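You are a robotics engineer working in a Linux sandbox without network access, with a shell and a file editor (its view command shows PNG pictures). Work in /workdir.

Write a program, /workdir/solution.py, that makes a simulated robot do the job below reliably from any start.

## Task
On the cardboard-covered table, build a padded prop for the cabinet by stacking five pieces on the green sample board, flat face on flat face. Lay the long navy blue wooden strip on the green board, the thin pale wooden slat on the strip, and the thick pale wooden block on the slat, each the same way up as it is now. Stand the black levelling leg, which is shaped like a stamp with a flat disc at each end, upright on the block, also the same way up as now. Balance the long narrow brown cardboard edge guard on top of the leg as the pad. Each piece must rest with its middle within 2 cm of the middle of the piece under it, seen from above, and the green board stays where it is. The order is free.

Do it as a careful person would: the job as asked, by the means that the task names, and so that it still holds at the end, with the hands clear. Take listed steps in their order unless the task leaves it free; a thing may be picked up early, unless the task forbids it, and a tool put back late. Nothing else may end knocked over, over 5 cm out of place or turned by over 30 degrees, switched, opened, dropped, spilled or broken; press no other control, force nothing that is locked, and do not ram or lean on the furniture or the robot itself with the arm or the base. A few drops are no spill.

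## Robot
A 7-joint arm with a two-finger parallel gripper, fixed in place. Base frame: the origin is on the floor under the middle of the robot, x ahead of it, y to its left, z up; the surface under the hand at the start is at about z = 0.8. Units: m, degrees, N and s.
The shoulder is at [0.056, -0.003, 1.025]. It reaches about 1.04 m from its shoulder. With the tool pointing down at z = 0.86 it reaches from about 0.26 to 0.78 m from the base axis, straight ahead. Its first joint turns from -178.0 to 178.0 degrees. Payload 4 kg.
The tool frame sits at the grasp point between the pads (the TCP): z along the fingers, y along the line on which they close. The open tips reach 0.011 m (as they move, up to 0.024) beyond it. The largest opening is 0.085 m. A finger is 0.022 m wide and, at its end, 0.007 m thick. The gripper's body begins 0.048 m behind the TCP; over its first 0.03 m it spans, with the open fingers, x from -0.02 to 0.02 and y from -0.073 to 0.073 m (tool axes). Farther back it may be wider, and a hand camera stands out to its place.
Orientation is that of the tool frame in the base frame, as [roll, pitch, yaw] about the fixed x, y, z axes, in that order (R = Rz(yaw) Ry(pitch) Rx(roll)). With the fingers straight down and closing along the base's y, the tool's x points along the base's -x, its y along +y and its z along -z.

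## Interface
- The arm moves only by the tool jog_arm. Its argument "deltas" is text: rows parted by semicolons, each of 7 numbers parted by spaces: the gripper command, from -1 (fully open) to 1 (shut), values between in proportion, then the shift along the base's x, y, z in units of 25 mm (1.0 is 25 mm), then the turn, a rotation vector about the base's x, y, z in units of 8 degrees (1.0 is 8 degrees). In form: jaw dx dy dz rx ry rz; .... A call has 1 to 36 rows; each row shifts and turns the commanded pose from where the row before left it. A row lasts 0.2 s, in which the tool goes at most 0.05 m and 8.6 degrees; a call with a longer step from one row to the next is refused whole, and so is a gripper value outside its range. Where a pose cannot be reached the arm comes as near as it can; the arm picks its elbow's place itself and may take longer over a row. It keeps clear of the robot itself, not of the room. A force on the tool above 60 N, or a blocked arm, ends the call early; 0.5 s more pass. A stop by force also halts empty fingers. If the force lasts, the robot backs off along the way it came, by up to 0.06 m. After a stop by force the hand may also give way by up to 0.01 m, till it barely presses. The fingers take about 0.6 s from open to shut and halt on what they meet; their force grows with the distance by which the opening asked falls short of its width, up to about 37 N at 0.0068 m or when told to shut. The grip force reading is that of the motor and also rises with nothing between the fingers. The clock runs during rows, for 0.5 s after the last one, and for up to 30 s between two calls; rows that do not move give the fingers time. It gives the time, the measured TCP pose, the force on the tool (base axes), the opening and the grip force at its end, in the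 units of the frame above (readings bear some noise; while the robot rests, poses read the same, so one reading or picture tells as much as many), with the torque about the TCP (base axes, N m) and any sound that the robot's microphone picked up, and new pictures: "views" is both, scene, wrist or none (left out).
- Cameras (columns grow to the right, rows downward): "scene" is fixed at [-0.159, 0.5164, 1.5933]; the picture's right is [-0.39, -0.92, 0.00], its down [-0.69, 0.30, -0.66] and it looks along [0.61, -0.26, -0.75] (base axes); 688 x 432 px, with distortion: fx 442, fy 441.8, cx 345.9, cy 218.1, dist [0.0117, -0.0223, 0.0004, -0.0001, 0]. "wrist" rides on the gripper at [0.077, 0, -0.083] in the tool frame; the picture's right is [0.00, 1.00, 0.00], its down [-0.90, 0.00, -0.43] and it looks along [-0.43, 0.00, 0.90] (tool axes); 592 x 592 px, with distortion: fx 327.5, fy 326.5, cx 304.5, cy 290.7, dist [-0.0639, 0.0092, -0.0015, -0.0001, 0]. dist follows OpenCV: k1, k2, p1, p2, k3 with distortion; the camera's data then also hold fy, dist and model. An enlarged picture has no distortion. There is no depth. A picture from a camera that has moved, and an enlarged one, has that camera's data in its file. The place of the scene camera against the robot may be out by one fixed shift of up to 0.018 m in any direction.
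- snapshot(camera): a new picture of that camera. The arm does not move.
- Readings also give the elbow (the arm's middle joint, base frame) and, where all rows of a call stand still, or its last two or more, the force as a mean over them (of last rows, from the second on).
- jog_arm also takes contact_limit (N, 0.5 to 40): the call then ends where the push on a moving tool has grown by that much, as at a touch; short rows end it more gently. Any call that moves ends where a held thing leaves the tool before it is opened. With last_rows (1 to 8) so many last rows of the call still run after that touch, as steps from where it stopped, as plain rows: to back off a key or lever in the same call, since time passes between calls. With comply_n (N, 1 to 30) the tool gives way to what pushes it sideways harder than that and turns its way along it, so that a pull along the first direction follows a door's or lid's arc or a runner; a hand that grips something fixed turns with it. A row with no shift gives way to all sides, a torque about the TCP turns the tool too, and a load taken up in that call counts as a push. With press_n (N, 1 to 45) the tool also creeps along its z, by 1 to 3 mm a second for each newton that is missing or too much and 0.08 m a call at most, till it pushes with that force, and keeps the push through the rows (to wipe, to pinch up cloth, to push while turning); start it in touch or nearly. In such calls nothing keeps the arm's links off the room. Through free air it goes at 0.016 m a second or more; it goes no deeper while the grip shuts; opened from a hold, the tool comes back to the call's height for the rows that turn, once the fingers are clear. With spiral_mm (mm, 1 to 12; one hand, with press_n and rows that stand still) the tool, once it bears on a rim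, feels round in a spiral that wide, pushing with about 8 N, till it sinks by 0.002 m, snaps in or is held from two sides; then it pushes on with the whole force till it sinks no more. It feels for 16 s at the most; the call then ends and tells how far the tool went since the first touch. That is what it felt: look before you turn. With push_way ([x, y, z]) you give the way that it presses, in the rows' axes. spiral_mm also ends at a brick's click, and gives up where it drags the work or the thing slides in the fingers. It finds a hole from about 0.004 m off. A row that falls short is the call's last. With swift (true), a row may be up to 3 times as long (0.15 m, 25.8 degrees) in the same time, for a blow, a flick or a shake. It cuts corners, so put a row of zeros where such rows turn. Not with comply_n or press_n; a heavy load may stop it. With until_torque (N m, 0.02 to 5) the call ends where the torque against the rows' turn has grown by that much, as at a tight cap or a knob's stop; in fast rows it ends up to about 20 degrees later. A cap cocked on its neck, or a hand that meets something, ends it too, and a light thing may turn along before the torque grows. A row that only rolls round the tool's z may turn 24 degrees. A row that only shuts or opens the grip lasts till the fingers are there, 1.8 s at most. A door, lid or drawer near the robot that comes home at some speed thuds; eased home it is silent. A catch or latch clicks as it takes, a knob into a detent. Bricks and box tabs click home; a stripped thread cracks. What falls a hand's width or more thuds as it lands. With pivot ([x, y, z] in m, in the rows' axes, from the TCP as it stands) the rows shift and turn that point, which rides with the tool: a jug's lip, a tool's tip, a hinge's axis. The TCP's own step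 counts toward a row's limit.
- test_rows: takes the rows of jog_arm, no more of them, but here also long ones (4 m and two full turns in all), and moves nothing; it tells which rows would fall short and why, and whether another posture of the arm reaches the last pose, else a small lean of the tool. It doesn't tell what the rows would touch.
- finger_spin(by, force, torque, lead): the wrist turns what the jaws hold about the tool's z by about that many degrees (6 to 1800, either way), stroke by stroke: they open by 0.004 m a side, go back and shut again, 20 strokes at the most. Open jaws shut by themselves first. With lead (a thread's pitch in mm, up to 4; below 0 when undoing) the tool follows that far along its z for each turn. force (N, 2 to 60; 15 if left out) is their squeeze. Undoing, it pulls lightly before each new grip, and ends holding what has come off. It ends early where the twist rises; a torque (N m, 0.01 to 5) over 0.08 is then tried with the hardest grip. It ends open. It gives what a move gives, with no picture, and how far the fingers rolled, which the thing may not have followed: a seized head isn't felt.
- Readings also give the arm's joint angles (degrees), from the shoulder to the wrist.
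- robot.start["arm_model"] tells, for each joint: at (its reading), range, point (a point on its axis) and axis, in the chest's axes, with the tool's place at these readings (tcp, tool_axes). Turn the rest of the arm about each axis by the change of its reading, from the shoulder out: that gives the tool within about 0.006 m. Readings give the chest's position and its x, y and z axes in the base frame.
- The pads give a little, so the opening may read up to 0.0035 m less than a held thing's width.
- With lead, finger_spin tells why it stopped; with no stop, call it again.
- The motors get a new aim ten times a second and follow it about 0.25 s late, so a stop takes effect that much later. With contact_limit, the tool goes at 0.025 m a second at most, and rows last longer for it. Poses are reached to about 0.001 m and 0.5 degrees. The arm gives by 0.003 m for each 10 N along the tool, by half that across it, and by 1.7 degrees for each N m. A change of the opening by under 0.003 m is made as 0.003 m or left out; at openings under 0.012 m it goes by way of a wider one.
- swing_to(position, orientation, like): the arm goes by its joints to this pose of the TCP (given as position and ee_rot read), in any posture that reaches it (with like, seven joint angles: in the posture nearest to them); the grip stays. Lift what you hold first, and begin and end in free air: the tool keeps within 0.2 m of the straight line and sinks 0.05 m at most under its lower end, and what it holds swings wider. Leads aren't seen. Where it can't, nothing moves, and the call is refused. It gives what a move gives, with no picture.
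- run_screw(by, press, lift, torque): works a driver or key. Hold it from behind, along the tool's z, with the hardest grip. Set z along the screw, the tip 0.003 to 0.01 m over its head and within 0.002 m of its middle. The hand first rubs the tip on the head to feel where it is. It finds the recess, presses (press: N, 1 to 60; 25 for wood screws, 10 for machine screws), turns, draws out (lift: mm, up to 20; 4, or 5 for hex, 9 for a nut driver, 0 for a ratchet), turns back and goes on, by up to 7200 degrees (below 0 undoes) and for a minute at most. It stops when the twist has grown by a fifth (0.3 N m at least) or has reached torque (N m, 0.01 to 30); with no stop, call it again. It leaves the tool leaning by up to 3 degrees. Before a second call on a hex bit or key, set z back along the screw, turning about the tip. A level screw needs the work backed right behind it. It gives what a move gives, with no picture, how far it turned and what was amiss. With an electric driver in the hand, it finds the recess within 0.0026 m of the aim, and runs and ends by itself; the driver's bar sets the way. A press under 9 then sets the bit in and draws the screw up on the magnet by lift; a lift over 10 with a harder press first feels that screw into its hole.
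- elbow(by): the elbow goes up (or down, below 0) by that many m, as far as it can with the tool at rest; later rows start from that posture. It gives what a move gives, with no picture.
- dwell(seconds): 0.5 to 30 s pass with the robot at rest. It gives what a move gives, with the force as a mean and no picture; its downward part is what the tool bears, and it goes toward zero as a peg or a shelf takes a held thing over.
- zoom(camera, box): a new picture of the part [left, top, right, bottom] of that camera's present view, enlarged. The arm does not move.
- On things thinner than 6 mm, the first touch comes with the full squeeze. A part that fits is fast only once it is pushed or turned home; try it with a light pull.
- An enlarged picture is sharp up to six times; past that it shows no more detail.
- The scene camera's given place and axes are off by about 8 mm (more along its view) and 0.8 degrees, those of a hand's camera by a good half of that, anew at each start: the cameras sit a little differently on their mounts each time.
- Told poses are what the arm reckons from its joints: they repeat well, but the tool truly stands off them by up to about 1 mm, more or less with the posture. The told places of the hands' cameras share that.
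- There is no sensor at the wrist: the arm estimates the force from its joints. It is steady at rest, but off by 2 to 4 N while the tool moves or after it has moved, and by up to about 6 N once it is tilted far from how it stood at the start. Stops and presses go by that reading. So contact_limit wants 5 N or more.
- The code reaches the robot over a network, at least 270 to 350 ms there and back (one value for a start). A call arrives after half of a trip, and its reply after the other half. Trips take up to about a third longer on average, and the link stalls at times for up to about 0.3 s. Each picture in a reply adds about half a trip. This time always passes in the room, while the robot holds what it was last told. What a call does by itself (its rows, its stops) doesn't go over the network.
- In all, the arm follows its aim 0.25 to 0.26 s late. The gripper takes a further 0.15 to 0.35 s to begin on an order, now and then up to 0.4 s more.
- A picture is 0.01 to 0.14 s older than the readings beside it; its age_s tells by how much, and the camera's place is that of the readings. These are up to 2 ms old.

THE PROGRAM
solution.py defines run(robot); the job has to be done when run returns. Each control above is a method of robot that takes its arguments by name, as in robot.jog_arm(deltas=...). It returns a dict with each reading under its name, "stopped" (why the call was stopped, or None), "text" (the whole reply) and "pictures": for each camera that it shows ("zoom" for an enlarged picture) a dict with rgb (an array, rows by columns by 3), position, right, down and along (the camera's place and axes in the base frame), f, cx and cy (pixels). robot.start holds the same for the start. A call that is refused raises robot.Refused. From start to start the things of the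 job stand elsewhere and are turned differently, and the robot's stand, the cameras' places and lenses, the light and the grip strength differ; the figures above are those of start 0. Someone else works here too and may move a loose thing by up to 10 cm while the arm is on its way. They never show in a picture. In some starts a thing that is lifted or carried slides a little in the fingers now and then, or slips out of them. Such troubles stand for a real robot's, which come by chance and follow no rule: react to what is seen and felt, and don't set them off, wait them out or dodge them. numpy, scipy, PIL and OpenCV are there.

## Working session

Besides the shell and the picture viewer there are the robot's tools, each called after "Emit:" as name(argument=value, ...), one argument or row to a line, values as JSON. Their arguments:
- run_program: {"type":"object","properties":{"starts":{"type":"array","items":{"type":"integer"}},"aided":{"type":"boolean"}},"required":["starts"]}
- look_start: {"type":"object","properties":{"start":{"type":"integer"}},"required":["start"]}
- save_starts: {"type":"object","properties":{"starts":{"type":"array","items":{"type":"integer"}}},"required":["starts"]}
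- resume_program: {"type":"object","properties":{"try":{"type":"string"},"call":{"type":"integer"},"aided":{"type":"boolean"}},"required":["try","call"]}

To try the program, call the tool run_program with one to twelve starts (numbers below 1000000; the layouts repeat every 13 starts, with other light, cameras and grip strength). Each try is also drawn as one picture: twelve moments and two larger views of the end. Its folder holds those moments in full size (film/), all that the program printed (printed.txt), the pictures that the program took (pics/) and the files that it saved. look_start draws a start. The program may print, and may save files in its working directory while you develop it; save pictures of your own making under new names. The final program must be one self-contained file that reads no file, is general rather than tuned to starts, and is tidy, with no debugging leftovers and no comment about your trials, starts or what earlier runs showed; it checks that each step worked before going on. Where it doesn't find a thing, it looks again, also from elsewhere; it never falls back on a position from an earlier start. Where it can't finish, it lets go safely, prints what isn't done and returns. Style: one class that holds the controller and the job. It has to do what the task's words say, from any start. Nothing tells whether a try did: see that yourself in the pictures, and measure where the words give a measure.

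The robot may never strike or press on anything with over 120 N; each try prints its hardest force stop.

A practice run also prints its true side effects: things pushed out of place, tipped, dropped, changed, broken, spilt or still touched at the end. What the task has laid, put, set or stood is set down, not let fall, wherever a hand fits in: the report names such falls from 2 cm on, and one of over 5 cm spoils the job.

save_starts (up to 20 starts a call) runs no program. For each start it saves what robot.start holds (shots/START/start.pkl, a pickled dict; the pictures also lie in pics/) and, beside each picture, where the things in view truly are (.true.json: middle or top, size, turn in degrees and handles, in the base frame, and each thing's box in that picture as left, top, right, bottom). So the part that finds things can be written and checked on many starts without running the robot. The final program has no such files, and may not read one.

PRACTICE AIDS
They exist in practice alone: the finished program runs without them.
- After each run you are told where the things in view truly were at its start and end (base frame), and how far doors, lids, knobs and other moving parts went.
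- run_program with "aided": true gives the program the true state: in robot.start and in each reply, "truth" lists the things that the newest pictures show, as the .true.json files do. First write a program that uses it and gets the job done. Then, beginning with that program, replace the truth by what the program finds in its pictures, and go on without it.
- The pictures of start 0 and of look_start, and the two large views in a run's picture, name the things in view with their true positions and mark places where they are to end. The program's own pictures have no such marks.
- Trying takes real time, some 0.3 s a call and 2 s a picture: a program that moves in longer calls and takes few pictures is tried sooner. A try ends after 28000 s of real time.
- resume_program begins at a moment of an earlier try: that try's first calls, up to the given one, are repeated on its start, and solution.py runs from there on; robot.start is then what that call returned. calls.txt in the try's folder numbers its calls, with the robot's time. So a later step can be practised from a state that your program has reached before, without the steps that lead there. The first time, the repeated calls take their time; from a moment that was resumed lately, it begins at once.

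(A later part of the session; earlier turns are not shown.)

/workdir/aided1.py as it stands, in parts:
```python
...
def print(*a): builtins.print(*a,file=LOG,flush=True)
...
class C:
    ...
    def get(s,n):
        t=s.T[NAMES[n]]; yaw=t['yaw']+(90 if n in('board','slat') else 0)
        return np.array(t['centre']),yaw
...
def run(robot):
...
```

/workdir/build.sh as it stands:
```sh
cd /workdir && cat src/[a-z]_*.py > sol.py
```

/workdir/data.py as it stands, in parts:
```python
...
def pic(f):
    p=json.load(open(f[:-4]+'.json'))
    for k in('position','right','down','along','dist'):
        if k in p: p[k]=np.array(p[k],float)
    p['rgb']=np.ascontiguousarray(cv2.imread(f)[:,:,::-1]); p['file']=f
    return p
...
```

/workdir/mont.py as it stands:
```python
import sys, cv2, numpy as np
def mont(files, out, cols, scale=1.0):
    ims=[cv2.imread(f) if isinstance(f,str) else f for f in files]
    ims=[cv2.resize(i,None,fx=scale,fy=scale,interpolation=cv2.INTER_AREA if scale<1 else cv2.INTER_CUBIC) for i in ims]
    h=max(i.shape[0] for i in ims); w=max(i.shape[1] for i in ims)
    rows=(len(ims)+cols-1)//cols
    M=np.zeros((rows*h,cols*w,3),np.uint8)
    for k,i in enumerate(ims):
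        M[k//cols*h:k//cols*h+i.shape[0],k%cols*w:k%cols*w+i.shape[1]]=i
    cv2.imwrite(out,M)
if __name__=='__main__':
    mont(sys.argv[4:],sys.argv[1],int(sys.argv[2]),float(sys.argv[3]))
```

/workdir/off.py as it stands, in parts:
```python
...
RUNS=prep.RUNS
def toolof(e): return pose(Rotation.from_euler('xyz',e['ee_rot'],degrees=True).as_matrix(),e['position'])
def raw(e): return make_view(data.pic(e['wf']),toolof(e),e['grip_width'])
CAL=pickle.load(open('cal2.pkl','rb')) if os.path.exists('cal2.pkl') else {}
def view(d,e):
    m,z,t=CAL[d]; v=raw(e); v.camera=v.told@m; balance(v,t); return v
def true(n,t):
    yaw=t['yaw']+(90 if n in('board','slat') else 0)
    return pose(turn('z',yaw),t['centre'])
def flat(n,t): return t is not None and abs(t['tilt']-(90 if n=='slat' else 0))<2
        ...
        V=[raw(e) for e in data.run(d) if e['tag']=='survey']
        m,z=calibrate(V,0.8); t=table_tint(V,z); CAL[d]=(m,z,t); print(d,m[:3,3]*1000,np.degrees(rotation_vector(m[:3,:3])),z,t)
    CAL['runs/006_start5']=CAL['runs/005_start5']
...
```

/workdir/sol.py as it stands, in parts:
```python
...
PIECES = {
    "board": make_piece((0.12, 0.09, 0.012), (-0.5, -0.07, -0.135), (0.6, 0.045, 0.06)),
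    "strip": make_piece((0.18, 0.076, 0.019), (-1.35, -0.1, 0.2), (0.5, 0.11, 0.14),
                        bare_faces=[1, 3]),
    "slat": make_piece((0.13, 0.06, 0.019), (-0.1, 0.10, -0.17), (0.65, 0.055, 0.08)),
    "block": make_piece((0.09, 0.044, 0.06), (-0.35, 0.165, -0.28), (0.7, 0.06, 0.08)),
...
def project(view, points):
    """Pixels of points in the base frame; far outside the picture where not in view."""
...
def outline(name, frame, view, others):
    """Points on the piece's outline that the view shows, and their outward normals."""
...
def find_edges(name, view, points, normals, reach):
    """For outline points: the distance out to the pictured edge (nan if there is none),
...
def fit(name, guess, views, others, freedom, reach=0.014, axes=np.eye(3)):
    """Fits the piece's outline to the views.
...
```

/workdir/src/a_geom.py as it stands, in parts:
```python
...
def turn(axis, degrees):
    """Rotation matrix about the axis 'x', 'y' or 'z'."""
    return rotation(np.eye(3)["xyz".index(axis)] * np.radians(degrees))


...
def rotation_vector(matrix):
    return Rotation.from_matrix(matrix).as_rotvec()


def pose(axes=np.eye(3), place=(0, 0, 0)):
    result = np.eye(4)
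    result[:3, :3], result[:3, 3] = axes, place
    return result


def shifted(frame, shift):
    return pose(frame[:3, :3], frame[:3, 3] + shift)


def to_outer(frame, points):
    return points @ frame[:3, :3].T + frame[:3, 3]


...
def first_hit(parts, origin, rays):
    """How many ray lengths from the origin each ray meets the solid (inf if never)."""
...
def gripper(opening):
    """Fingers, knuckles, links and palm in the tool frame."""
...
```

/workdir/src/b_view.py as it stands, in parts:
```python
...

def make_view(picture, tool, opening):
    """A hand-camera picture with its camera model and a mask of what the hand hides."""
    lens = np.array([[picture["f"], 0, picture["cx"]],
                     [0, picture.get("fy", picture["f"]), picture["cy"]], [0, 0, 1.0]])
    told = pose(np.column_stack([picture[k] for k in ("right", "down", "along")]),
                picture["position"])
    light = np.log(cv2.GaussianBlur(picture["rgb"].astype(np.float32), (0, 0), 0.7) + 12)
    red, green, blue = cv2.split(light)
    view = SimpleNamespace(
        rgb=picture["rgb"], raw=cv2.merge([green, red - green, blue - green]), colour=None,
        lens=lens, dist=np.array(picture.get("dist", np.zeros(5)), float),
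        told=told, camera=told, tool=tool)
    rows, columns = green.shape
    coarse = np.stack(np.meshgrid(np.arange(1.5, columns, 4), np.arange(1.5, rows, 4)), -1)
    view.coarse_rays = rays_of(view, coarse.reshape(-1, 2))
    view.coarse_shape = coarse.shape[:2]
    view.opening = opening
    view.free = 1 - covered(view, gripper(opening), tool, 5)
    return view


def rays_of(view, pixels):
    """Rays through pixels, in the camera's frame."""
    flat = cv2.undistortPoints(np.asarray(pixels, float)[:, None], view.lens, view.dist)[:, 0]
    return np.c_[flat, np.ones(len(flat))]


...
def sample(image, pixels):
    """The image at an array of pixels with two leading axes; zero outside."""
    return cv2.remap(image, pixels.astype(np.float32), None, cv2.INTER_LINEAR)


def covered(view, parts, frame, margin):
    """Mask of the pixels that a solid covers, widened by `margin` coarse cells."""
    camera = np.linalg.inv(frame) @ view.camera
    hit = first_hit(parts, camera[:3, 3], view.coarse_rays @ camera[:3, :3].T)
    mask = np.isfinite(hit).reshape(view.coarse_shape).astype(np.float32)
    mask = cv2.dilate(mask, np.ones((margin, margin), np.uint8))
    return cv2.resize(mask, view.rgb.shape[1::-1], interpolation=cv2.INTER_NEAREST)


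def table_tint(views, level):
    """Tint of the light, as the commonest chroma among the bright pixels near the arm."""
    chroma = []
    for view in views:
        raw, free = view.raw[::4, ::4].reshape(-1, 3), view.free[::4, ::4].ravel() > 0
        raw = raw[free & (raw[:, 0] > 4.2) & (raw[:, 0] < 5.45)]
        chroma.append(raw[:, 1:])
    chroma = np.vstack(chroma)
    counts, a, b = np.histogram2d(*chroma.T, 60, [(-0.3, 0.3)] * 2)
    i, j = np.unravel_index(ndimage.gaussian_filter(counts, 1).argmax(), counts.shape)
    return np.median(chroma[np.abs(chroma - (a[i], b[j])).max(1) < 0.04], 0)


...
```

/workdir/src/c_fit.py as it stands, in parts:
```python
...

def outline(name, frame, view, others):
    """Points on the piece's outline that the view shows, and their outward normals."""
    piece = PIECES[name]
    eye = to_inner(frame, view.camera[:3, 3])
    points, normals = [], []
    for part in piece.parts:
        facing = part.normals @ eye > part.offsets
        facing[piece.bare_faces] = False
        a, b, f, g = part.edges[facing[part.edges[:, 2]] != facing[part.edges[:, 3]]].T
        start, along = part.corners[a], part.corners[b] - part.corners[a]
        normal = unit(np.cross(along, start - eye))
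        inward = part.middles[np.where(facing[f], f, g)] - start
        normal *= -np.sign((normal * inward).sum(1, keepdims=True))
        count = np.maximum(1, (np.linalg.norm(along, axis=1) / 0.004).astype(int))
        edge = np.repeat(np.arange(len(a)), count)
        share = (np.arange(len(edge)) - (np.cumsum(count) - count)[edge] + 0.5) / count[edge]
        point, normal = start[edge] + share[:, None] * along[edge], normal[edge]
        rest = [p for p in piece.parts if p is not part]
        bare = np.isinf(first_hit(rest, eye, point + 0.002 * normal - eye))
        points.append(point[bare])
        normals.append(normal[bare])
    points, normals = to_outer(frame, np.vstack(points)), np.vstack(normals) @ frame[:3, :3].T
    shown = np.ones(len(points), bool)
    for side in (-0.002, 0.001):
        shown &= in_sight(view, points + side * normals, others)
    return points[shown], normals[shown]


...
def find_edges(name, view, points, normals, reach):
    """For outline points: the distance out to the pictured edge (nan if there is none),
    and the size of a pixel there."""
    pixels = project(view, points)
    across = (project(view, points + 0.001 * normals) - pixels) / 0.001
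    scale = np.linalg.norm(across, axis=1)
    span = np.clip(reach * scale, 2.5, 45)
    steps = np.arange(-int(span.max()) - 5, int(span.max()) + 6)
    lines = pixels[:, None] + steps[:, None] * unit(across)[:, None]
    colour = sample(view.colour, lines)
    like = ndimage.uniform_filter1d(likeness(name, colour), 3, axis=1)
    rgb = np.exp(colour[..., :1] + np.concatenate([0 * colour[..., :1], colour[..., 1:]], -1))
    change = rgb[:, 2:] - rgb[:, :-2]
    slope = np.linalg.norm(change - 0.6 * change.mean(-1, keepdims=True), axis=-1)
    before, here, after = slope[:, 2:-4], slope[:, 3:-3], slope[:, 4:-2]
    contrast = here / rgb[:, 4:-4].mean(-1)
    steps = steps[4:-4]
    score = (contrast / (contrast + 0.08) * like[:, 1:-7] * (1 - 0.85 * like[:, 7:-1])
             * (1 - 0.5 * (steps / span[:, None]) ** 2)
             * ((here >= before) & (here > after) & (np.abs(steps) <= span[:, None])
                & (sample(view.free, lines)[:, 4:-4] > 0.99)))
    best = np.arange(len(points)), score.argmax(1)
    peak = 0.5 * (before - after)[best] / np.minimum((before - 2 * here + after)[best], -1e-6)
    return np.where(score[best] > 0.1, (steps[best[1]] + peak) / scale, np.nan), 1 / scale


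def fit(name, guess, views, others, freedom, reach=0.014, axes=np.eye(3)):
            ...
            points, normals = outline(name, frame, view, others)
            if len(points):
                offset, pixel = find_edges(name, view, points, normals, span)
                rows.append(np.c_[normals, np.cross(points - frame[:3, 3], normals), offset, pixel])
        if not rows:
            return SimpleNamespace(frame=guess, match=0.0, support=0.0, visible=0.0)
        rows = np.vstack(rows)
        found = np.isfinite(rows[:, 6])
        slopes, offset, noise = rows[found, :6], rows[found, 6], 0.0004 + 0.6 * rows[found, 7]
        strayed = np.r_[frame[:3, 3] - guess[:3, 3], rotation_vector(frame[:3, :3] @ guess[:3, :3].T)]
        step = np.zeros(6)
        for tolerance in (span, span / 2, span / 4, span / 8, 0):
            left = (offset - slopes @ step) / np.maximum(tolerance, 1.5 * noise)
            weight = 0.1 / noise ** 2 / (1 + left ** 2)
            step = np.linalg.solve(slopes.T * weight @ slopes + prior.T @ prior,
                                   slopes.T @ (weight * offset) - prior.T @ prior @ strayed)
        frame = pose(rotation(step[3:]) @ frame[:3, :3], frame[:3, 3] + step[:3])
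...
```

```bash
cd /workdir && cat > t2.py <<'E'
from off import *
import collections,sys
rng=np.random.default_rng(0)
S=collections.defaultdict(list); bad=[]
for d in RUNS:
    for i,e in enumerate(data.run(d)):
        w=e['tag'].split()
        if len(w)<2 or w[0] not in('hover','near','grip','lift','carry2','low','away'): continue
        n=w[1]; items={k:true(k,t) for k,t in e['T'].items() if flat(k,t)}
        if n not in items: continue
        v=view(d,e); T=items.pop(n); held=w[0] in('lift','carry2','low')
        R=v.tool[:3,:3]
        if held:
            G=shifted(T,R@(rng.uniform(-1,1,3)*[0.006,0.0,0.006])); f=fit(n,G,[v],items,(0.01,0.001,0.006,0.7,5,0.7),0.012,R)
        else:
            G=pose(turn('z',rng.uniform(-2,2))@T[:3,:3],T[:3,3]+rng.uniform(-1,1,3)*[0.006,0.006,0]); f=fit(n,G,[v],items,(0.05,0.05,0.001,0.5,0.5,20))
        err=R.T@(f.frame[:3,3]-T[:3,3])*1000; rv=np.degrees(R.T@rotation_vector(f.frame[:3,:3]@T[:3,:3].T))
        S[n,w[0]].append(np.r_[err,rv,f.match,f.support])
        if f.match<0.6 or np.abs(err).max()>5: bad.append((d,i,e['tag'],err.round(1),round(f.match,2),round(f.support,1),round(f.visible,1)))
for k in S:
    a=np.array(S[k]); print(f'{k[0]:6}{k[1]:7}',len(a),'mean',a[:,:6].mean(0).round(1),'max',np.abs(a[:,:6]).max(0).round(1),'match',a[:,6].min().round(2),np.median(a[:,6]).round(2),'sup',a[:,7].min().round(1))
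for b in bad: print(*b)
E
python3 t2.py
```

```text
strip hover   13 mean [-0.  -0.   0.5  0.   0.1  0.1] max [1.9 1.3 1.2 0.  0.2 0.3] match 0.96 0.98 sup 28.7
strip near    13 mean [-0.1  0.1  0.5  0.   0.   0. ] max [1.9 1.3 1.2 0.  0.1 0.2] match 0.88 0.92 sup 23.1
strip grip    13 mean [-0.   0.4  0.8  0.  -0.2 -0.1] max [2.2 1.2 1.5 0.  0.3 0.3] match 0.64 0.74 sup 16.5
strip lift    13 mean [ 0.1  0.2  0.9 -0.  -0.   0.1] max [2.4 0.8 2.1 0.1 0.5 0.2] match 0.65 0.73 sup 16.5
strip carry2  13 mean [ 0.1  0.2  1.3 -0.   0.2  0.1] max [2.6 1.3 4.7 0.1 3.6 0.4] match 0.45 0.87 sup 16.5
strip low     13 mean [-0.1  0.2  1.5 -0.   0.3  0.1] max [2.  1.4 4.6 0.1 3.6 0.4] match 0.48 0.86 sup 16.5
strip away    13 mean [-0.1  0.3  0.6  0.   0.   0.1] max [1.7 1.9 1.2 0.1 0.2 0.5] match 0.95 0.98 sup 28.8
slat  hover   13 mean [-0.7  0.1  0.5 -0.   0.1  0. ] max [2.2 1.4 0.8 0.  0.2 0.1] match 0.98 0.98 sup 28.9
slat  near    13 mean [-0.1  0.3  0.4 -0.   0.1  0.1] max [1.6 1.2 0.8 0.  0.2 0.2] match 0.36 0.95 sup 9.5
slat  grip    13 mean [-0.3  0.3  0.9  0.   0.  -0. ] max [4.9 1.4 1.4 0.  0.2 0.3] match 0.42 0.91 sup 10.8
slat  lift    13 mean [-0.1  0.2  1.   0.  -0.2 -0. ] max [1.5 0.9 1.7 0.1 0.4 0.2] match 0.89 0.96 sup 23.5
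slat  carry2  13 mean [-0.2  0.3  1.   0.  -0.4  0.1] max [1.9 1.5 2.  0.1 0.8 0.4] match 0.95 0.98 sup 23.9
slat  low     13 mean [-0.1  0.3  0.7  0.  -0.2  0. ] max [1.8 1.6 1.7 0.1 0.6 0.3] match 0.96 0.98 sup 23.8
slat  away    13 mean [-0.3  0.1  0.1 -0.   0.1  0.1] max [2.2 1.3 0.6 0.  0.1 0.4] match 0.98 0.98 sup 29.4
block hover   18 mean [-0.4 -0.   0.8  0.   0.1 -0.1] max [1.5 1.1 1.  0.1 0.1 0.6] match 0.77 0.98 sup 18.9
block near    18 mean [-0.7  0.1  1.3  0.   0.1 -0. ] max [1.9 1.2 1.7 0.1 0.1 0.6] match 0.96 0.98 sup 21.6
block grip    18 mean [-1.  -0.1  1.1  0.   0.1  0.5] max [2.3 1.6 1.5 0.1 0.2 1.8] match 0.87 0.96 sup 19.3
block lift    18 mean [-1.2  0.2  1.8  0.1  0.3  0. ] max [2.4 0.9 3.  0.1 0.6 0.2] match 0.89 0.97 sup 19.2
block carry2  18 mean [-1.3  0.2  1.6  0.1  0.2  0. ] max [5.8 1.4 2.8 0.2 1.  0.3] match 0.0 0.98 sup 0.0
block low     16 mean [-0.9  0.3  1.8  0.1  0.2  0.1] max [2.3 1.5 2.9 0.2 0.9 0.3] match 0.86 0.98 sup 17.5
block away    16 mean [-0.1  0.3  0.4 -0.  -0.  -0.1] max [2.3 2.2 0.9 0.1 0.1 2.1] match 0.37 0.89 sup 9.9
leg   hover   17 mean [ 0.2  0.3  0.5 -0.5  0.1  0.9] max [1.8 2.4 1.4 3.8 0.2 6.2] match 0.87 0.95 sup 22.6
leg   near    16 mean [-0.   0.2  0.5  1.   0.  -1.6] max [1.6 2.3 1.5 2.9 0.  4.6] match 0.81 0.92 sup 14.4
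leg   grip    16 mean [ 0.3  0.3  0.5  0.7  0.  -1.1] max [1.7 2.8 1.5 3.2 0.2 5.1] match 0.83 0.9 sup 4.6
leg   lift    15 mean [-0.3  0.1  1.9  0.   0.6  0. ] max [2.3 0.8 3.3 0.2 2.2 0.1] match 0.76 0.92 sup 4.2
leg   carry2  14 mean [-0.1  0.1  1.1  0.  -0.2  0. ] max [3.8 0.9 3.3 0.3 3.3 0.1] match 0.47 0.9 sup 2.5
leg   low     10 mean [-0.2  0.2  1.6  0.1  0.5  0. ] max [2.  0.9 2.7 0.3 2.  0.2] match 0.74 0.86 sup 5.0
leg   away    11 mean [ 0.3  0.9  0.5 -1.5  0.1  2.3] max [2.1 2.6 1.6 2.7 0.2 4.2] match 0.83 0.92 sup 22.1
guard hover   18 mean [ 0.4  0.2  0.6  0.  -0.   0. ] max [3.3 1.5 1.6 0.1 0.1 0.3] match 0.52 0.95 sup 3.0
guard near    16 mean [-0.7  0.5 -0.   0.  -0.   0. ] max [5.1 2.2 2.4 0.2 0.1 0.4] match 0.0 0.89 sup 0.0
guard grip    13 mean [-0.3  0.2  0.2  0.  -0.1  0. ] max [3.6 2.  2.3 0.1 0.2 0.4] match 0.0 0.88 sup 0.0
guard lift    12 mean [-0.7  0.3  2.2  0.  -0.1  0. ] max [3.  1.6 4.  0.1 1.  0.3] match 0.0 0.88 sup 0.0
guard carry2  13 mean [-0.1  0.3  2.5  0.  -0.2  0. ] max [3.3 1.7 4.2 0.2 1.2 0.3] match 0.0 0.88 sup 0.0
guard low     12 mean [ 0.6  0.4  2.6  0.  -0.4  0. ] max [2.6 1.5 3.8 0.1 1.  0.3] match 0.0 0.88 sup 0.0
guard away    12 mean [ 0.3  0.4  0.5 -0.  -0.1  0. ] max [3.5 1.9 1.2 0.1 0.2 0.2] match 0.83 0.95 sup 3.0
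runs/004_start0 55 grip guard [2.9 0.9 0.7] 0.0 0.0 0.0
runs/004_start0 56 lift guard [-3.   1.   2.9] 0.0 0.0 0.0
runs/004_start0 58 carry2 guard [-3.3 -0.1  1.9] 0.0 0.0 0.0
runs/004_start0 59 low guard [ 1.  -0.2  3.4] 0.0 0.0 0.0
runs/005_start1 36 away block [ 1.6 -0.5 -0.4] 0.37 9.9 26.2
runs/005_start1 70 hover guard [ 1.1 -0.3  0.8] 0.52 5.3 9.8
runs/005_start1 71 near guard [ 3.  -0.2  2. ] 0.0 0.0 4.2
runs/005_start1 72 grip guard [3.6 0.5 2.3] 0.0 0.0 3.8
runs/005_start2 29 near slat [-1.6  0.9  0.8] 0.36 9.5 25.9
runs/005_start3 14 low strip [-1.2  0.8  2.4] 0.52 18.6 18.6
runs/005_start6 13 carry2 block [-5.8 -0.  -2. ] 0.0 0.0 0.0
runs/005_start6 38 grip slat [-1.2  0.4  1.3] 0.42 10.8 25.0
runs/005_start8 48 hover guard [-0.5 -0.7  0.8] 0.6 5.9 9.5
runs/005_start9 13 carry2 strip [0.9 1.  0.8] 0.58 18.7 18.7
runs/005_start9 14 low strip [0.3 0.6 0.6] 0.57 18.7 18.7
runs/005_start9 49 near guard [-5.1  0.7 -2.4] 0.0 0.0 0.0
runs/005_start12 13 carry2 strip [-0.9  1.   4.7] 0.45 19.7 23.7
runs/005_start12 14 low strip [-0.8  0.7  4.6] 0.48 19.7 23.6
runs/005_start12 43 carry2 leg [-2.7  0.5  3.3] 0.47 2.5 4.8
```

```bash
cd /workdir && cat >> off.py <<'E'
def marks(n,T,v,others,im=None,reach=0.002):
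    im=cv2.convertScaleAbs(v.rgb[:,:,::-1],alpha=1.4) if im is None else im
    p,nr=outline(n,T,v,others)
    if len(p):
        o,px=find_edges(n,v,p,nr,reach)
        for u,oo,q in zip(project(v,p),o,px):
            cv2.circle(im,tuple(np.round(u).astype(int)),2,(0,0,255) if np.isnan(oo) else (0,255,0) if abs(oo)<2*(0.0004+0.6*q) else (0,255,255),-1)
    return im
E
cat > t3.py <<'E'
from off import *
import mont
ims=[]
for s,i in((2,29),(1,36),(1,70),(1,71),(9,49),(12,13),(3,14),(8,48)):
    d=f'runs/005_start{s}'; e=data.run(d)[i]; n=e['tag'].split()[1]; items={k:true(k,t) for k,t in e['T'].items() if flat(k,t)}
    v=view(d,e); T=items.pop(n); f=fit(n,T,[v],items,(0.05,0.05,0.003,0.5,0.5,20)); print(f.match)
    ims.append(marks(n,f.frame,v,items))
mont.mont(ims,'v/a.png',4,0.8)
E
python3 t3.py
```

```text
0.8622398041599085
0.41551927081207546
0.5149978141129442
1.3961250774875091e-08
0.9100074427560055
0.6681087082322947
0.5371372182086005
0.9499722306934324
```

View /workdir/v/a.png

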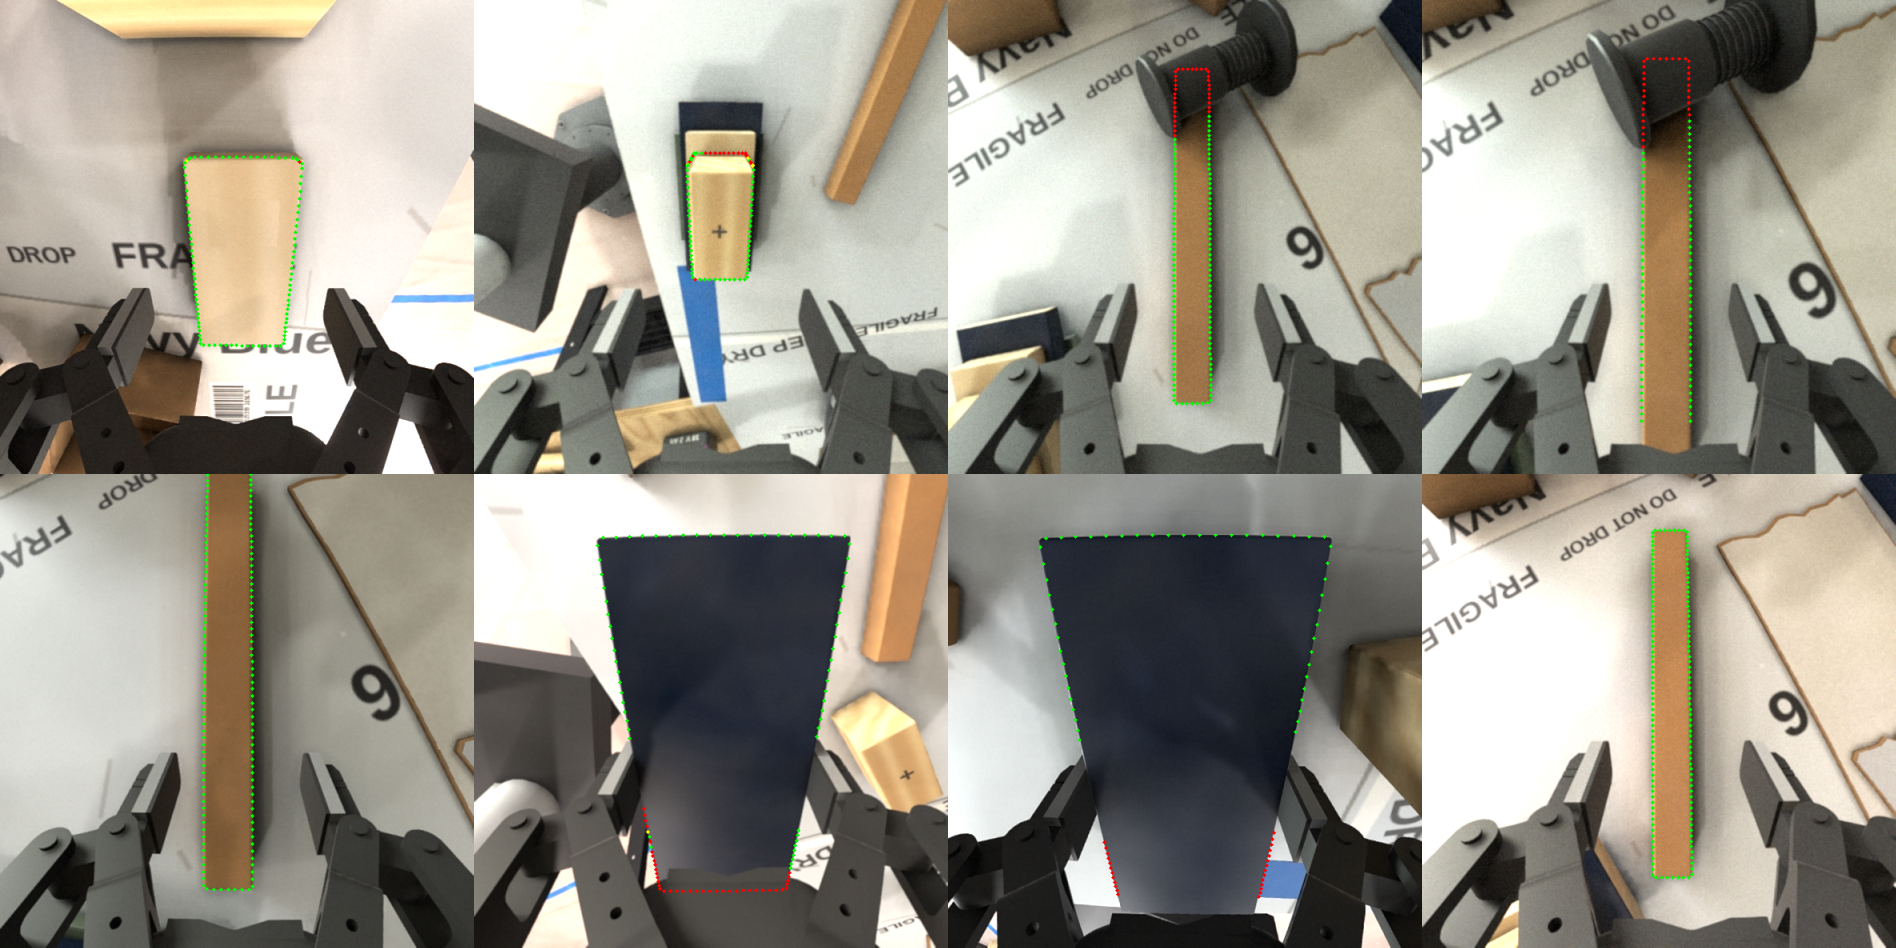

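```bash
cd /workdir && python3 - <<'E'
s=open('src/b_view.py').read()
a=s.index('def make_view'); b=s.index('def rays_of')
s=s[:a]+'''def make_view(picture, tool, opening, mount):
    """A hand-camera picture with its camera model and a mask of what the hand hides."""
    lens = np.array([[picture["f"], 0, picture["cx"]],
                     [0, picture.get("fy", picture["f"]), picture["cy"]], [0, 0, 1.0]])
    told = pose(np.column_stack([picture[k] for k in ("right", "down", "along")]),
                picture["position"])
    light = np.log(cv2.GaussianBlur(picture["rgb"].astype(np.float32), (0, 0), 0.7) + 12)
    red, green, blue = cv2.split(light)
    view = SimpleNamespace(
        rgb=picture["rgb"], raw=cv2.merge([green, red - green, blue - green]), colour=None,
        lens=lens, dist=np.array(picture.get("dist", np.zeros(5)), float),
        told=told, camera=told @ mount, tool=tool)
    rows, columns = green.shape
    coarse = np.stack(np.meshgrid(np.arange(1.5, columns, 4), np.arange(1.5, rows, 4)), -1)
    view.coarse_rays = rays_of(view, coarse.reshape(-1, 2)).reshape(*coarse.shape[:2], 3)
    view.free = 1 - covered(view, gripper(opening), tool, 5)
    return view


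'''+s[b:]
s=s.replace('''    hit = first_hit(parts, camera[:3, 3], view.coarse_rays @ camera[:3, :3].T)
    mask = np.isfinite(hit).reshape(view.coarse_shape).astype(np.float32)
''','''    hit = first_hit(parts, camera[:3, 3], view.coarse_rays.reshape(-1, 3) @ camera[:3, :3].T)
    mask = np.isfinite(hit).reshape(view.coarse_rays.shape[:2]).astype(np.float32)
''').replace('def table_tint(views, level):','def table_tint(views):').replace('among the bright pixels near the arm','among the bright pixels')
open('src/b_view.py','w').write(s)
s=open('src/c_fit.py').read()
s=s.replace('''    return np.where(score[best] > 0.1, (steps[best[1]] + peak) / scale, np.nan), 1 / scale''','''    offset = (steps[best[1]] + peak) / scale + EDGE_ROUNDING
    return np.where(score[best] > 0.1, offset, np.nan), 1 / scale''').replace('''
def outline(''','''
EDGE_ROUNDING = 0.0004


def outline(''',1).replace('0.0004 + 0.6 * rows','0.0005 + 0.6 * rows')
open('src/c_fit.py','w').write(s)
s=open('off.py').read()
s=s.replace("def raw(e): return make_view(data.pic(e['wf']),toolof(e),e['grip_width'])","def raw(e,m=np.eye(4)): return make_view(data.pic(e['wf']),toolof(e),e['grip_width'],m)").replace("v=raw(e); v.camera=v.told@m;","v=raw(e,m);").replace('table_tint(V,z)','table_tint(V)')
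open('off.py','w').write(s)
E
cat > src/d_room.py <<'E'

# ---------------------------------------------------------------- the room

def map_room(views, level, pieces, middle):
    """Distance from everything on the table but the pieces, and where the table is bare.

    A cell is empty if some view sees flat cardboard or tape through it. What is left
    counts where it rises from the table, with a little room for overhanging flaps.
    """
    cell = 0.01
    origin = np.r_[middle[:2] - 0.7, level + cell]
    cells = np.stack(np.mgrid[:140, :140, :32], -1).reshape(140, -1, 3) * cell + origin
    empty, filled, bare = (np.zeros((140, 140, 32), int) for _ in range(3))
    for view in views:
        light, red, blue = cv2.split(view.colour)
        cardboard = (light > -0.65) & (np.abs(red - 0.01) < 0.07) & (np.abs(blue + 0.02) < 0.085)
        tape = (light > -0.95) & (red < -0.3) & (blue > 0.2)
        floor = (light > -0.4) & (blue > -0.12)
        known = view.free.copy()
        for name, frame in pieces.items():
            known *= 1 - covered(view, PIECES[name].parts, frame, 3)
        flat = cv2.medianBlur((cardboard | tape | floor).astype(np.uint8), 3)
        pixels = project(view, cells)
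        for count, mask in ((empty, flat), (filled, 1 - flat), (bare, cardboard | tape)):
            count += (sample(known * mask, pixels) > 0.9).reshape(count.shape)
    rising = np.cumprod(empty == 0, axis=2).astype(bool) & (np.cumsum(filled > 0, axis=2) > 0)
    rising &= (rising & (filled > 0))[:, :, 1:3].any(2, keepdims=True)
    rising &= np.linalg.norm(cells.reshape(140, 140, 32, 3)[..., :2], axis=-1) > 0.33
    rising = ndimage.binary_opening(rising, np.ones((2, 2, 1)))
    flaps = ndimage.binary_dilation(rising & rising[:, :, 4:5], np.ones((5, 5, 1)))
    solid = rising | (flaps & (empty == 0) & (filled > 0))
    surface = ndimage.binary_closing(bare[:, :, 0] > filled[:, :, 0], np.ones((3, 3)))
    return SimpleNamespace(
        origin=origin, cell=cell, distance=(ndimage.distance_transform_edt(~solid) - 0.5) * cell,
        table=ndimage.distance_transform_edt(ndimage.binary_fill_holes(surface)) * cell)


def room_distance(room, points):
    cells = (points - room.origin) / room.cell
    above = np.maximum(cells[:, 2] - room.distance.shape[2] + 1, 0) * room.cell
    return ndimage.map_coordinates(room.distance, cells.T, order=1, mode="nearest") + above


def table_margin(room, points):
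    """How far inside the table's edge points lie, seen from above."""
    return ndimage.map_coordinates(room.table, ((points - room.origin) / room.cell)[:, :2].T, order=1)

E
sh build.sh; python3 t2.py | awk '{print}' | cut -c1-170; cat > t4.py <<'E'
from off import *
import mont,time
ims=[]
for d in RUNS[:12]:
    L=[e for e in data.run(d) if e['tag']=='survey']; V=[view(d,e) for e in L]; t0=time.time()
    P={n:true(n,t) for n,t in L[-1]['T'].items()}; mid=np.mean([p[:3,3] for p in P.values()],0)
    r=map_room(V,0.8,P,mid); print(time.time()-t0)
    h=((r.distance<0)*np.arange(1,33)).max(2)
    im=cv2.applyColorMap(np.clip(h*12,0,255).astype(np.uint8),cv2.COLORMAP_JET); im[h==0]=0; im[(h==0)&(r.table>0)]=90
    im=cv2.resize(im,None,fx=3.3,fy=3.3,interpolation=cv2.INTER_NEAREST)
    for n,T in P.items():
        c=((to_outer(T,PIECES[n].points)-r.origin)[:,:2]/r.cell+0.5)*3.3
        cv2.polylines(im,[cv2.convexHull(c[:,::-1].astype(np.int32))],True,(255,255,255))
    ims.append(im[::-1,::-1].copy())
mont.mont(ims,'v/a.png',4,1)
E
python3 t4.py | tail -1
```

```text
strip hover   13 mean [ 0.3 -0.  -0.2  0.   0.1  0.1] max [2.2 1.3 1.3 0.  0.1 0.2] match 0.96 0.98 sup 28.7
strip near    13 mean [ 0.2  0.1 -0.3  0.   0.   0. ] max [2.2 1.3 1.8 0.  0.1 0.2] match 0.88 0.92 sup 23.1
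strip grip    13 mean [ 0.3  0.3  0.3  0.  -0.1  0. ] max [2.4 1.1 0.8 0.  0.2 0.4] match 0.65 0.7 sup 16.5
strip lift    13 mean [ 0.4  0.2 -0.1 -0.  -0.   0.1] max [2.6 0.8 2.6 0.1 0.6 0.2] match 0.62 0.72 sup 16.5
strip carry2  13 mean [ 0.3  0.2 -0.1 -0.  -0.2  0.1] max [2.8 1.2 1.8 0.1 1.  0.4] match 0.5 0.85 sup 16.4
strip low     13 mean [ 0.1  0.2  0.1 -0.  -0.1  0.1] max [2.2 1.4 2.1 0.1 0.6 0.4] match 0.47 0.88 sup 16.4
strip away    13 mean [ 0.2  0.3 -0.2  0.   0.   0.1] max [2.  1.9 1.  0.1 0.2 0.5] match 0.94 0.98 sup 28.7
slat  hover   13 mean [-0.2  0.2 -0.2 -0.   0.   0. ] max [2.  1.4 0.8 0.  0.1 0.1] match 0.85 0.98 sup 25.1
slat  near    13 mean [ 0.5  0.3 -0.4  0.   0.   0.1] max [1.6 1.2 1.4 0.  0.1 0.2] match 0.81 0.95 sup 22.9
slat  grip    13 mean [0.1 0.3 0.2 0.  0.  0. ] max [4.3 1.2 1.  0.  0.1 0.3] match 0.43 0.88 sup 11.1
slat  lift    13 mean [ 0.4  0.2 -0.1  0.  -0.1 -0. ] max [1.9 0.9 2.3 0.  0.2 0.2] match 0.84 0.91 sup 21.9
slat  carry2  13 mean [ 0.3  0.3 -0.1 -0.  -0.2  0.1] max [2.3 1.4 1.2 0.  0.7 0.4] match 0.95 0.98 sup 22.0
slat  low     13 mean [ 0.4  0.3 -0.4  0.   0.   0. ] max [2.2 1.5 2.3 0.  0.7 0.3] match 0.87 0.98 sup 21.9
slat  away    13 mean [ 0.   0.1 -0.6 -0.  -0.   0.1] max [2.1 1.3 1.  0.  0.1 0.4] match 0.98 0.98 sup 29.5
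block hover   18 mean [ 0.1 -0.   0.3  0.   0.  -0.2] max [1.7 1.1 0.6 0.1 0.1 0.7] match 0.94 0.98 sup 24.4
block near    18 mean [-0.1  0.1  0.5  0.   0.1 -0. ] max [1.5 1.1 0.8 0.1 0.1 0.5] match 0.89 0.98 sup 21.8
block grip    18 mean [-0.3  0.1  0.5  0.   0.1  0.3] max [1.7 1.4 0.8 0.  0.1 1.5] match 0.83 0.95 sup 19.2
block lift    18 mean [-0.5  0.2  0.8  0.   0.4  0.1] max [2.  0.8 1.7 0.1 0.6 0.2] match 0.88 0.95 sup 19.4
block carry2  18 mean [-0.6  0.2  0.5  0.   0.3  0. ] max [5.8 1.3 2.  0.2 0.9 0.2] match 0.0 0.97 sup 0.0
block low     16 mean [-0.2  0.3  0.8  0.   0.3  0. ] max [1.7 1.4 1.8 0.2 0.8 0.3] match 0.66 0.96 sup 13.7
block away    16 mean [ 0.3  0.2  0.1 -0.  -0.  -0.2] max [2.7 1.9 0.5 0.1 0.1 2.2] match 0.43 0.87 sup 11.3
leg   hover   17 mean [ 0.2  0.4  0.2 -0.5 -0.   0.9] max [1.9 2.5 1.1 3.  0.1 4.9] match 0.94 0.94 sup 23.5
leg   near    16 mean [ 0.2  0.3  0.2  0.8  0.  -1.3] max [1.8 2.3 1.1 2.6 0.  4.2] match 0.77 0.89 sup 13.6
leg   grip    16 mean [ 0.5  0.4  0.3  1.2  0.  -1.9] max [1.9 2.6 1.2 2.9 0.2 4.6] match 0.76 0.9 sup 4.1
leg   lift    15 mean [0.8 0.1 0.7 0.  0.6 0. ] max [3.4 0.6 2.2 0.2 2.3 0.1] match 0.45 0.9 sup 2.1
leg   carry2  14 mean [ 0.6  0.1 -0.2  0.   0.1  0. ] max [4.8 0.7 3.3 0.2 3.3 0.1] match 0.24 0.87 sup 1.1
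leg   low     10 mean [1.  0.1 0.1 0.1 0.6 0. ] max [3.2 0.6 1.9 0.2 1.9 0.1] match 0.48 0.85 sup 2.6
leg   away    11 mean [ 0.3  0.9  0.2 -1.4 -0.   2.2] max [2.1 2.6 1.3 3.1 0.1 4.9] match 0.88 0.94 sup 23.0
guard hover   18 mean [ 0.5  0.2  0.   0.  -0.   0. ] max [3.2 1.5 1.3 0.1 0.1 0.3] match 0.46 0.95 sup 3.0
guard near    16 mean [-0.2  0.5 -0.5  0.   0.   0. ] max [3.1 2.3 1.6 0.1 0.1 0.3] match 0.0 0.89 sup 0.0
guard grip    13 mean [-0.   0.1 -0.3 -0.   0.   0. ] max [5.7 2.  2.1 0.4 0.1 0.6] match 0.0 0.88 sup 0.0
guard lift    12 mean [-1.1  0.3 -0.3  0.   0.4  0. ] max [5.1 1.4 3.6 0.1 1.6 0.4] match 0.0 0.88 sup 0.0
guard carry2  13 mean [-1.   0.3 -0.4 -0.   0.2  0.1] max [3.3 1.4 3.2 0.1 1.5 0.5] match 0.0 0.88 sup 0.0
guard low     12 mean [-0.4  0.3 -0.1  0.   0.1  0.1] max [3.  1.4 1.9 0.1 1.1 0.4] match 0.0 0.88 sup 0.0
guard away    12 mean [ 0.5  0.5  0.   0.  -0.   0. ] max [3.4 1.9 0.7 0.1 0.1 0.2] match 0.63 0.95 sup 3.0
runs/004_start0 55 grip guard [5.7 1.  0.1] 0.0 0.0 0.0
runs/004_start0 56 lift guard [-3.1  1.   0.5] 0.0 0.0 0.0
runs/004_start0 58 carry2 guard [-3.3 -0.1 -0.4] 0.0 0.0 0.0
runs/004_start0 59 low guard [ 1.  -0.2  0.8] 0.0 0.0 0.0
runs/005_start1 36 away block [ 1.1 -0.3 -0.4] 0.43 11.3 26.0
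runs/005_start1 70 hover guard [ 1.1 -0.3  0.4] 0.52 5.3 9.7
runs/005_start1 71 near guard [ 3.1 -0.2  1.5] 0.0 0.0 4.1
runs/005_start1 72 grip guard [ 3.8 -0.1  2.1] 0.0 0.0 3.8
runs/005_start2 30 grip slat [-4.3  0.   0.2] 0.51 12.0 22.8
runs/005_start3 14 low strip [-1.   0.8  1. ] 0.47 18.8 21.8
runs/005_start4 14 low strip [ 0.7 -0.2  1.1] 0.58 19.5 21.4
runs/005_start6 13 carry2 block [-5.8 -0.  -2. ] 0.0 0.0 0.0
runs/005_start6 38 grip slat [-0.8  0.4  0.6] 0.43 11.1 25.0
runs/005_start8 48 hover guard [ 0.4 -0.7  0.1] 0.46 4.6 9.4
runs/005_start8 51 lift guard [ 5.1 -0.3  3.6] 0.0 0.0 0.0
runs/005_start9 13 carry2 strip [ 1.2  0.9 -0.1] 0.5 19.7 22.0
runs/005_start9 14 low strip [ 0.6  0.6 -0.2] 0.5 18.9 22.0
runs/005_start12 41 lift leg [ 0.2  0.5 -0.1] 0.45 2.1 4.2
runs/005_start12 43 carry2 leg [-0.9  0.3  1.7] 0.24 1.1 4.2
runs/005_start12 44 low leg [ 0.2  0.3 -1.9] 0.48 2.6 4.8
0.503532886505127
```

View /workdir/v/a.png

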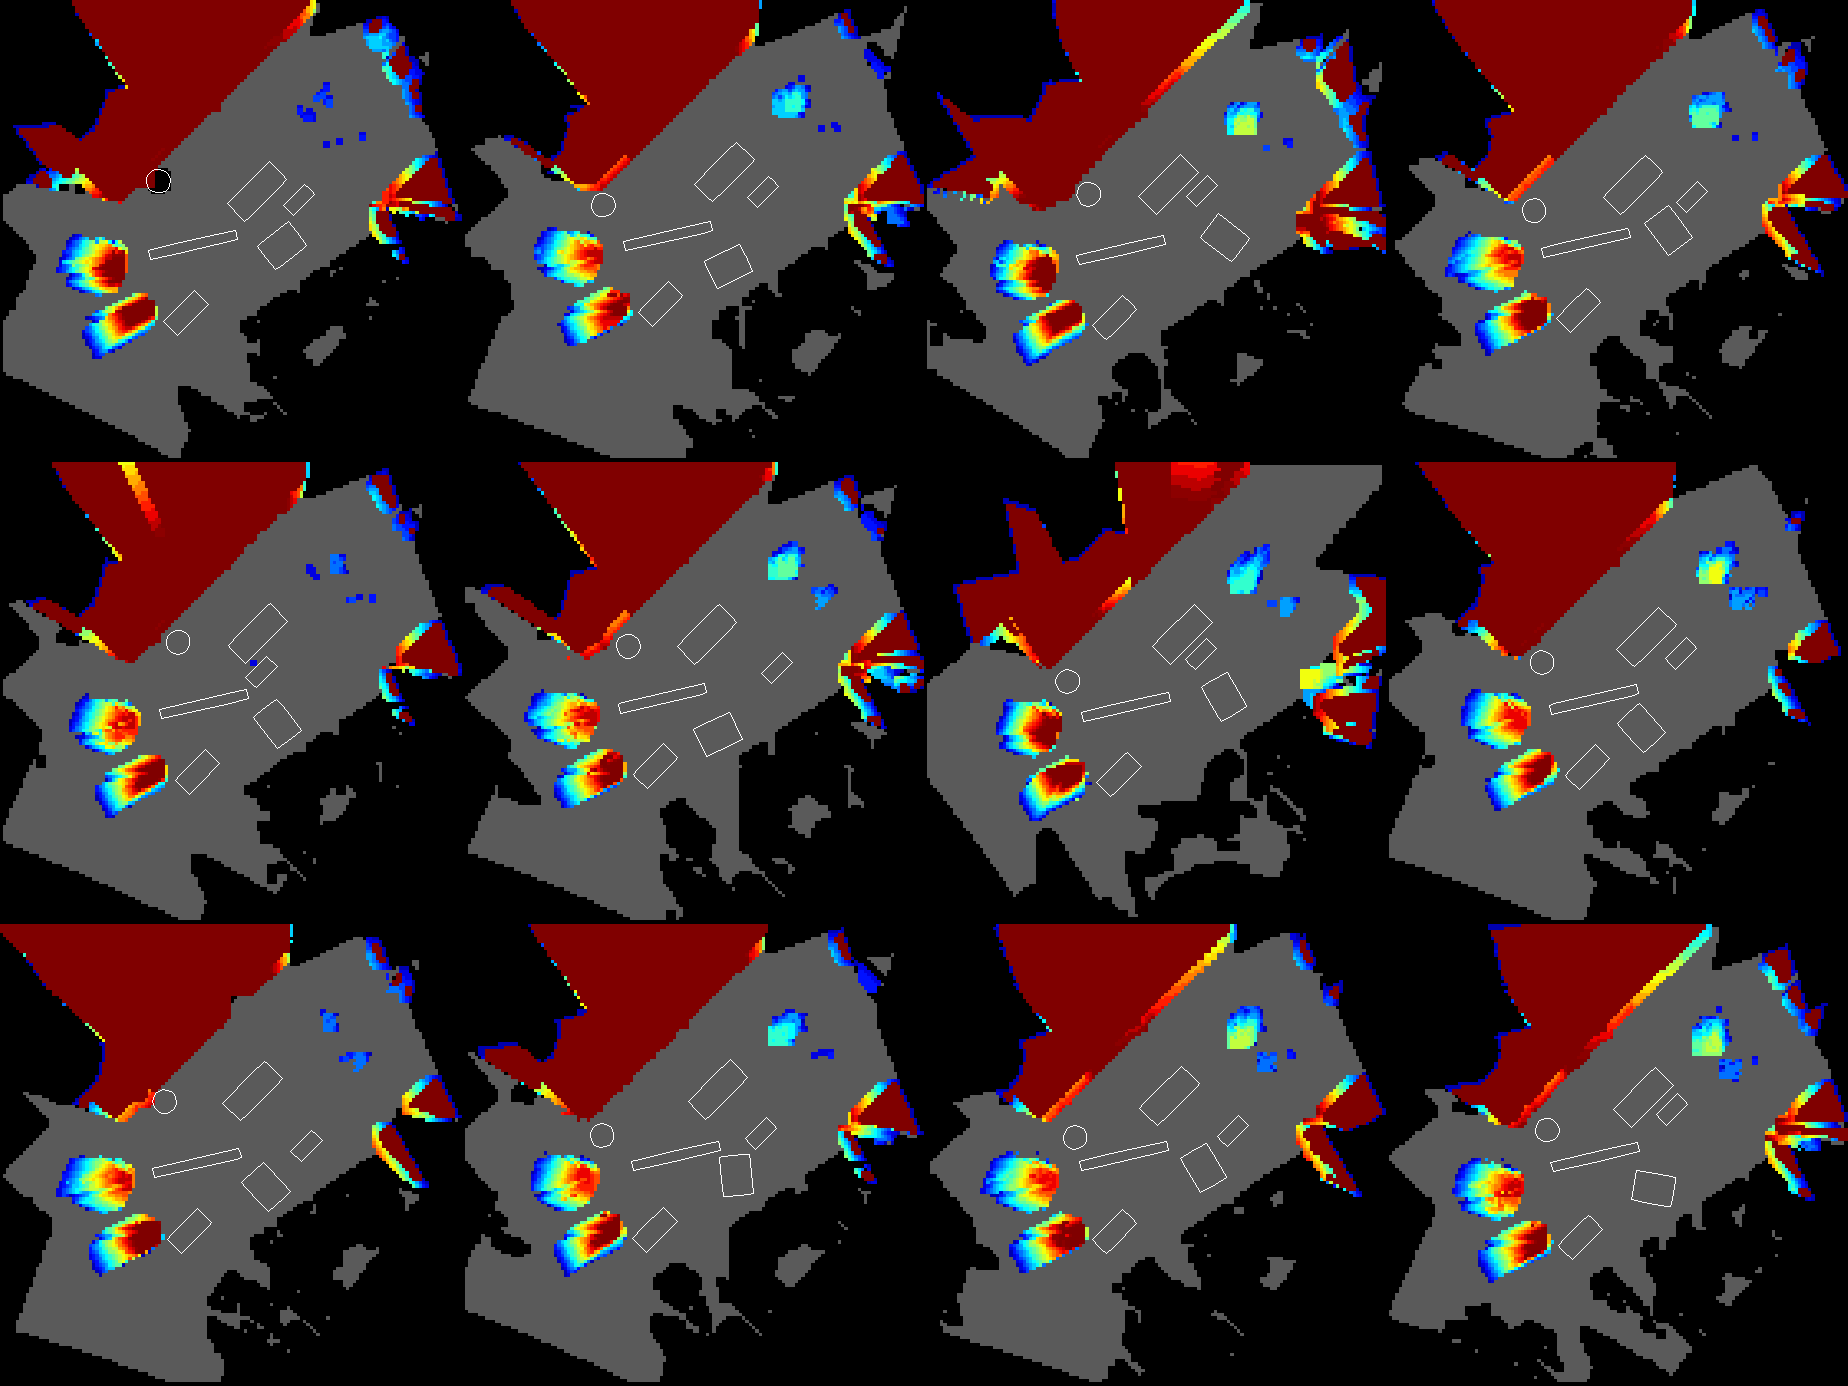

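```bash
cd /workdir && cat > t5.py <<'E'
from off import *
import mont
ims=[]
for d in (RUNS[0],RUNS[8]):
    L=[e for e in data.run(d) if e['tag']=='survey']
    for e in L[2:]:
        v=view(d,e); light, red, blue = cv2.split(v.colour)
        im=v.rgb[:400,:,::-1].copy()
        grey=(np.abs(red - 0.01) < 0.07) & (np.abs(blue + 0.02) < 0.085)
        for lo,c in((-0.65,(0,0,255)),(-0.45,(0,255,255)),(-0.3,(0,255,0))):
            m=(grey&(light>lo))[:400]; im[m]=v.rgb[:400,:,::-1][m]*0.6+np.array(c)*0.4
        ims.append(im)
mont.mont(ims,'v/a.png',3,1)
E
python3 t5.py
```

```text
(no output)
```

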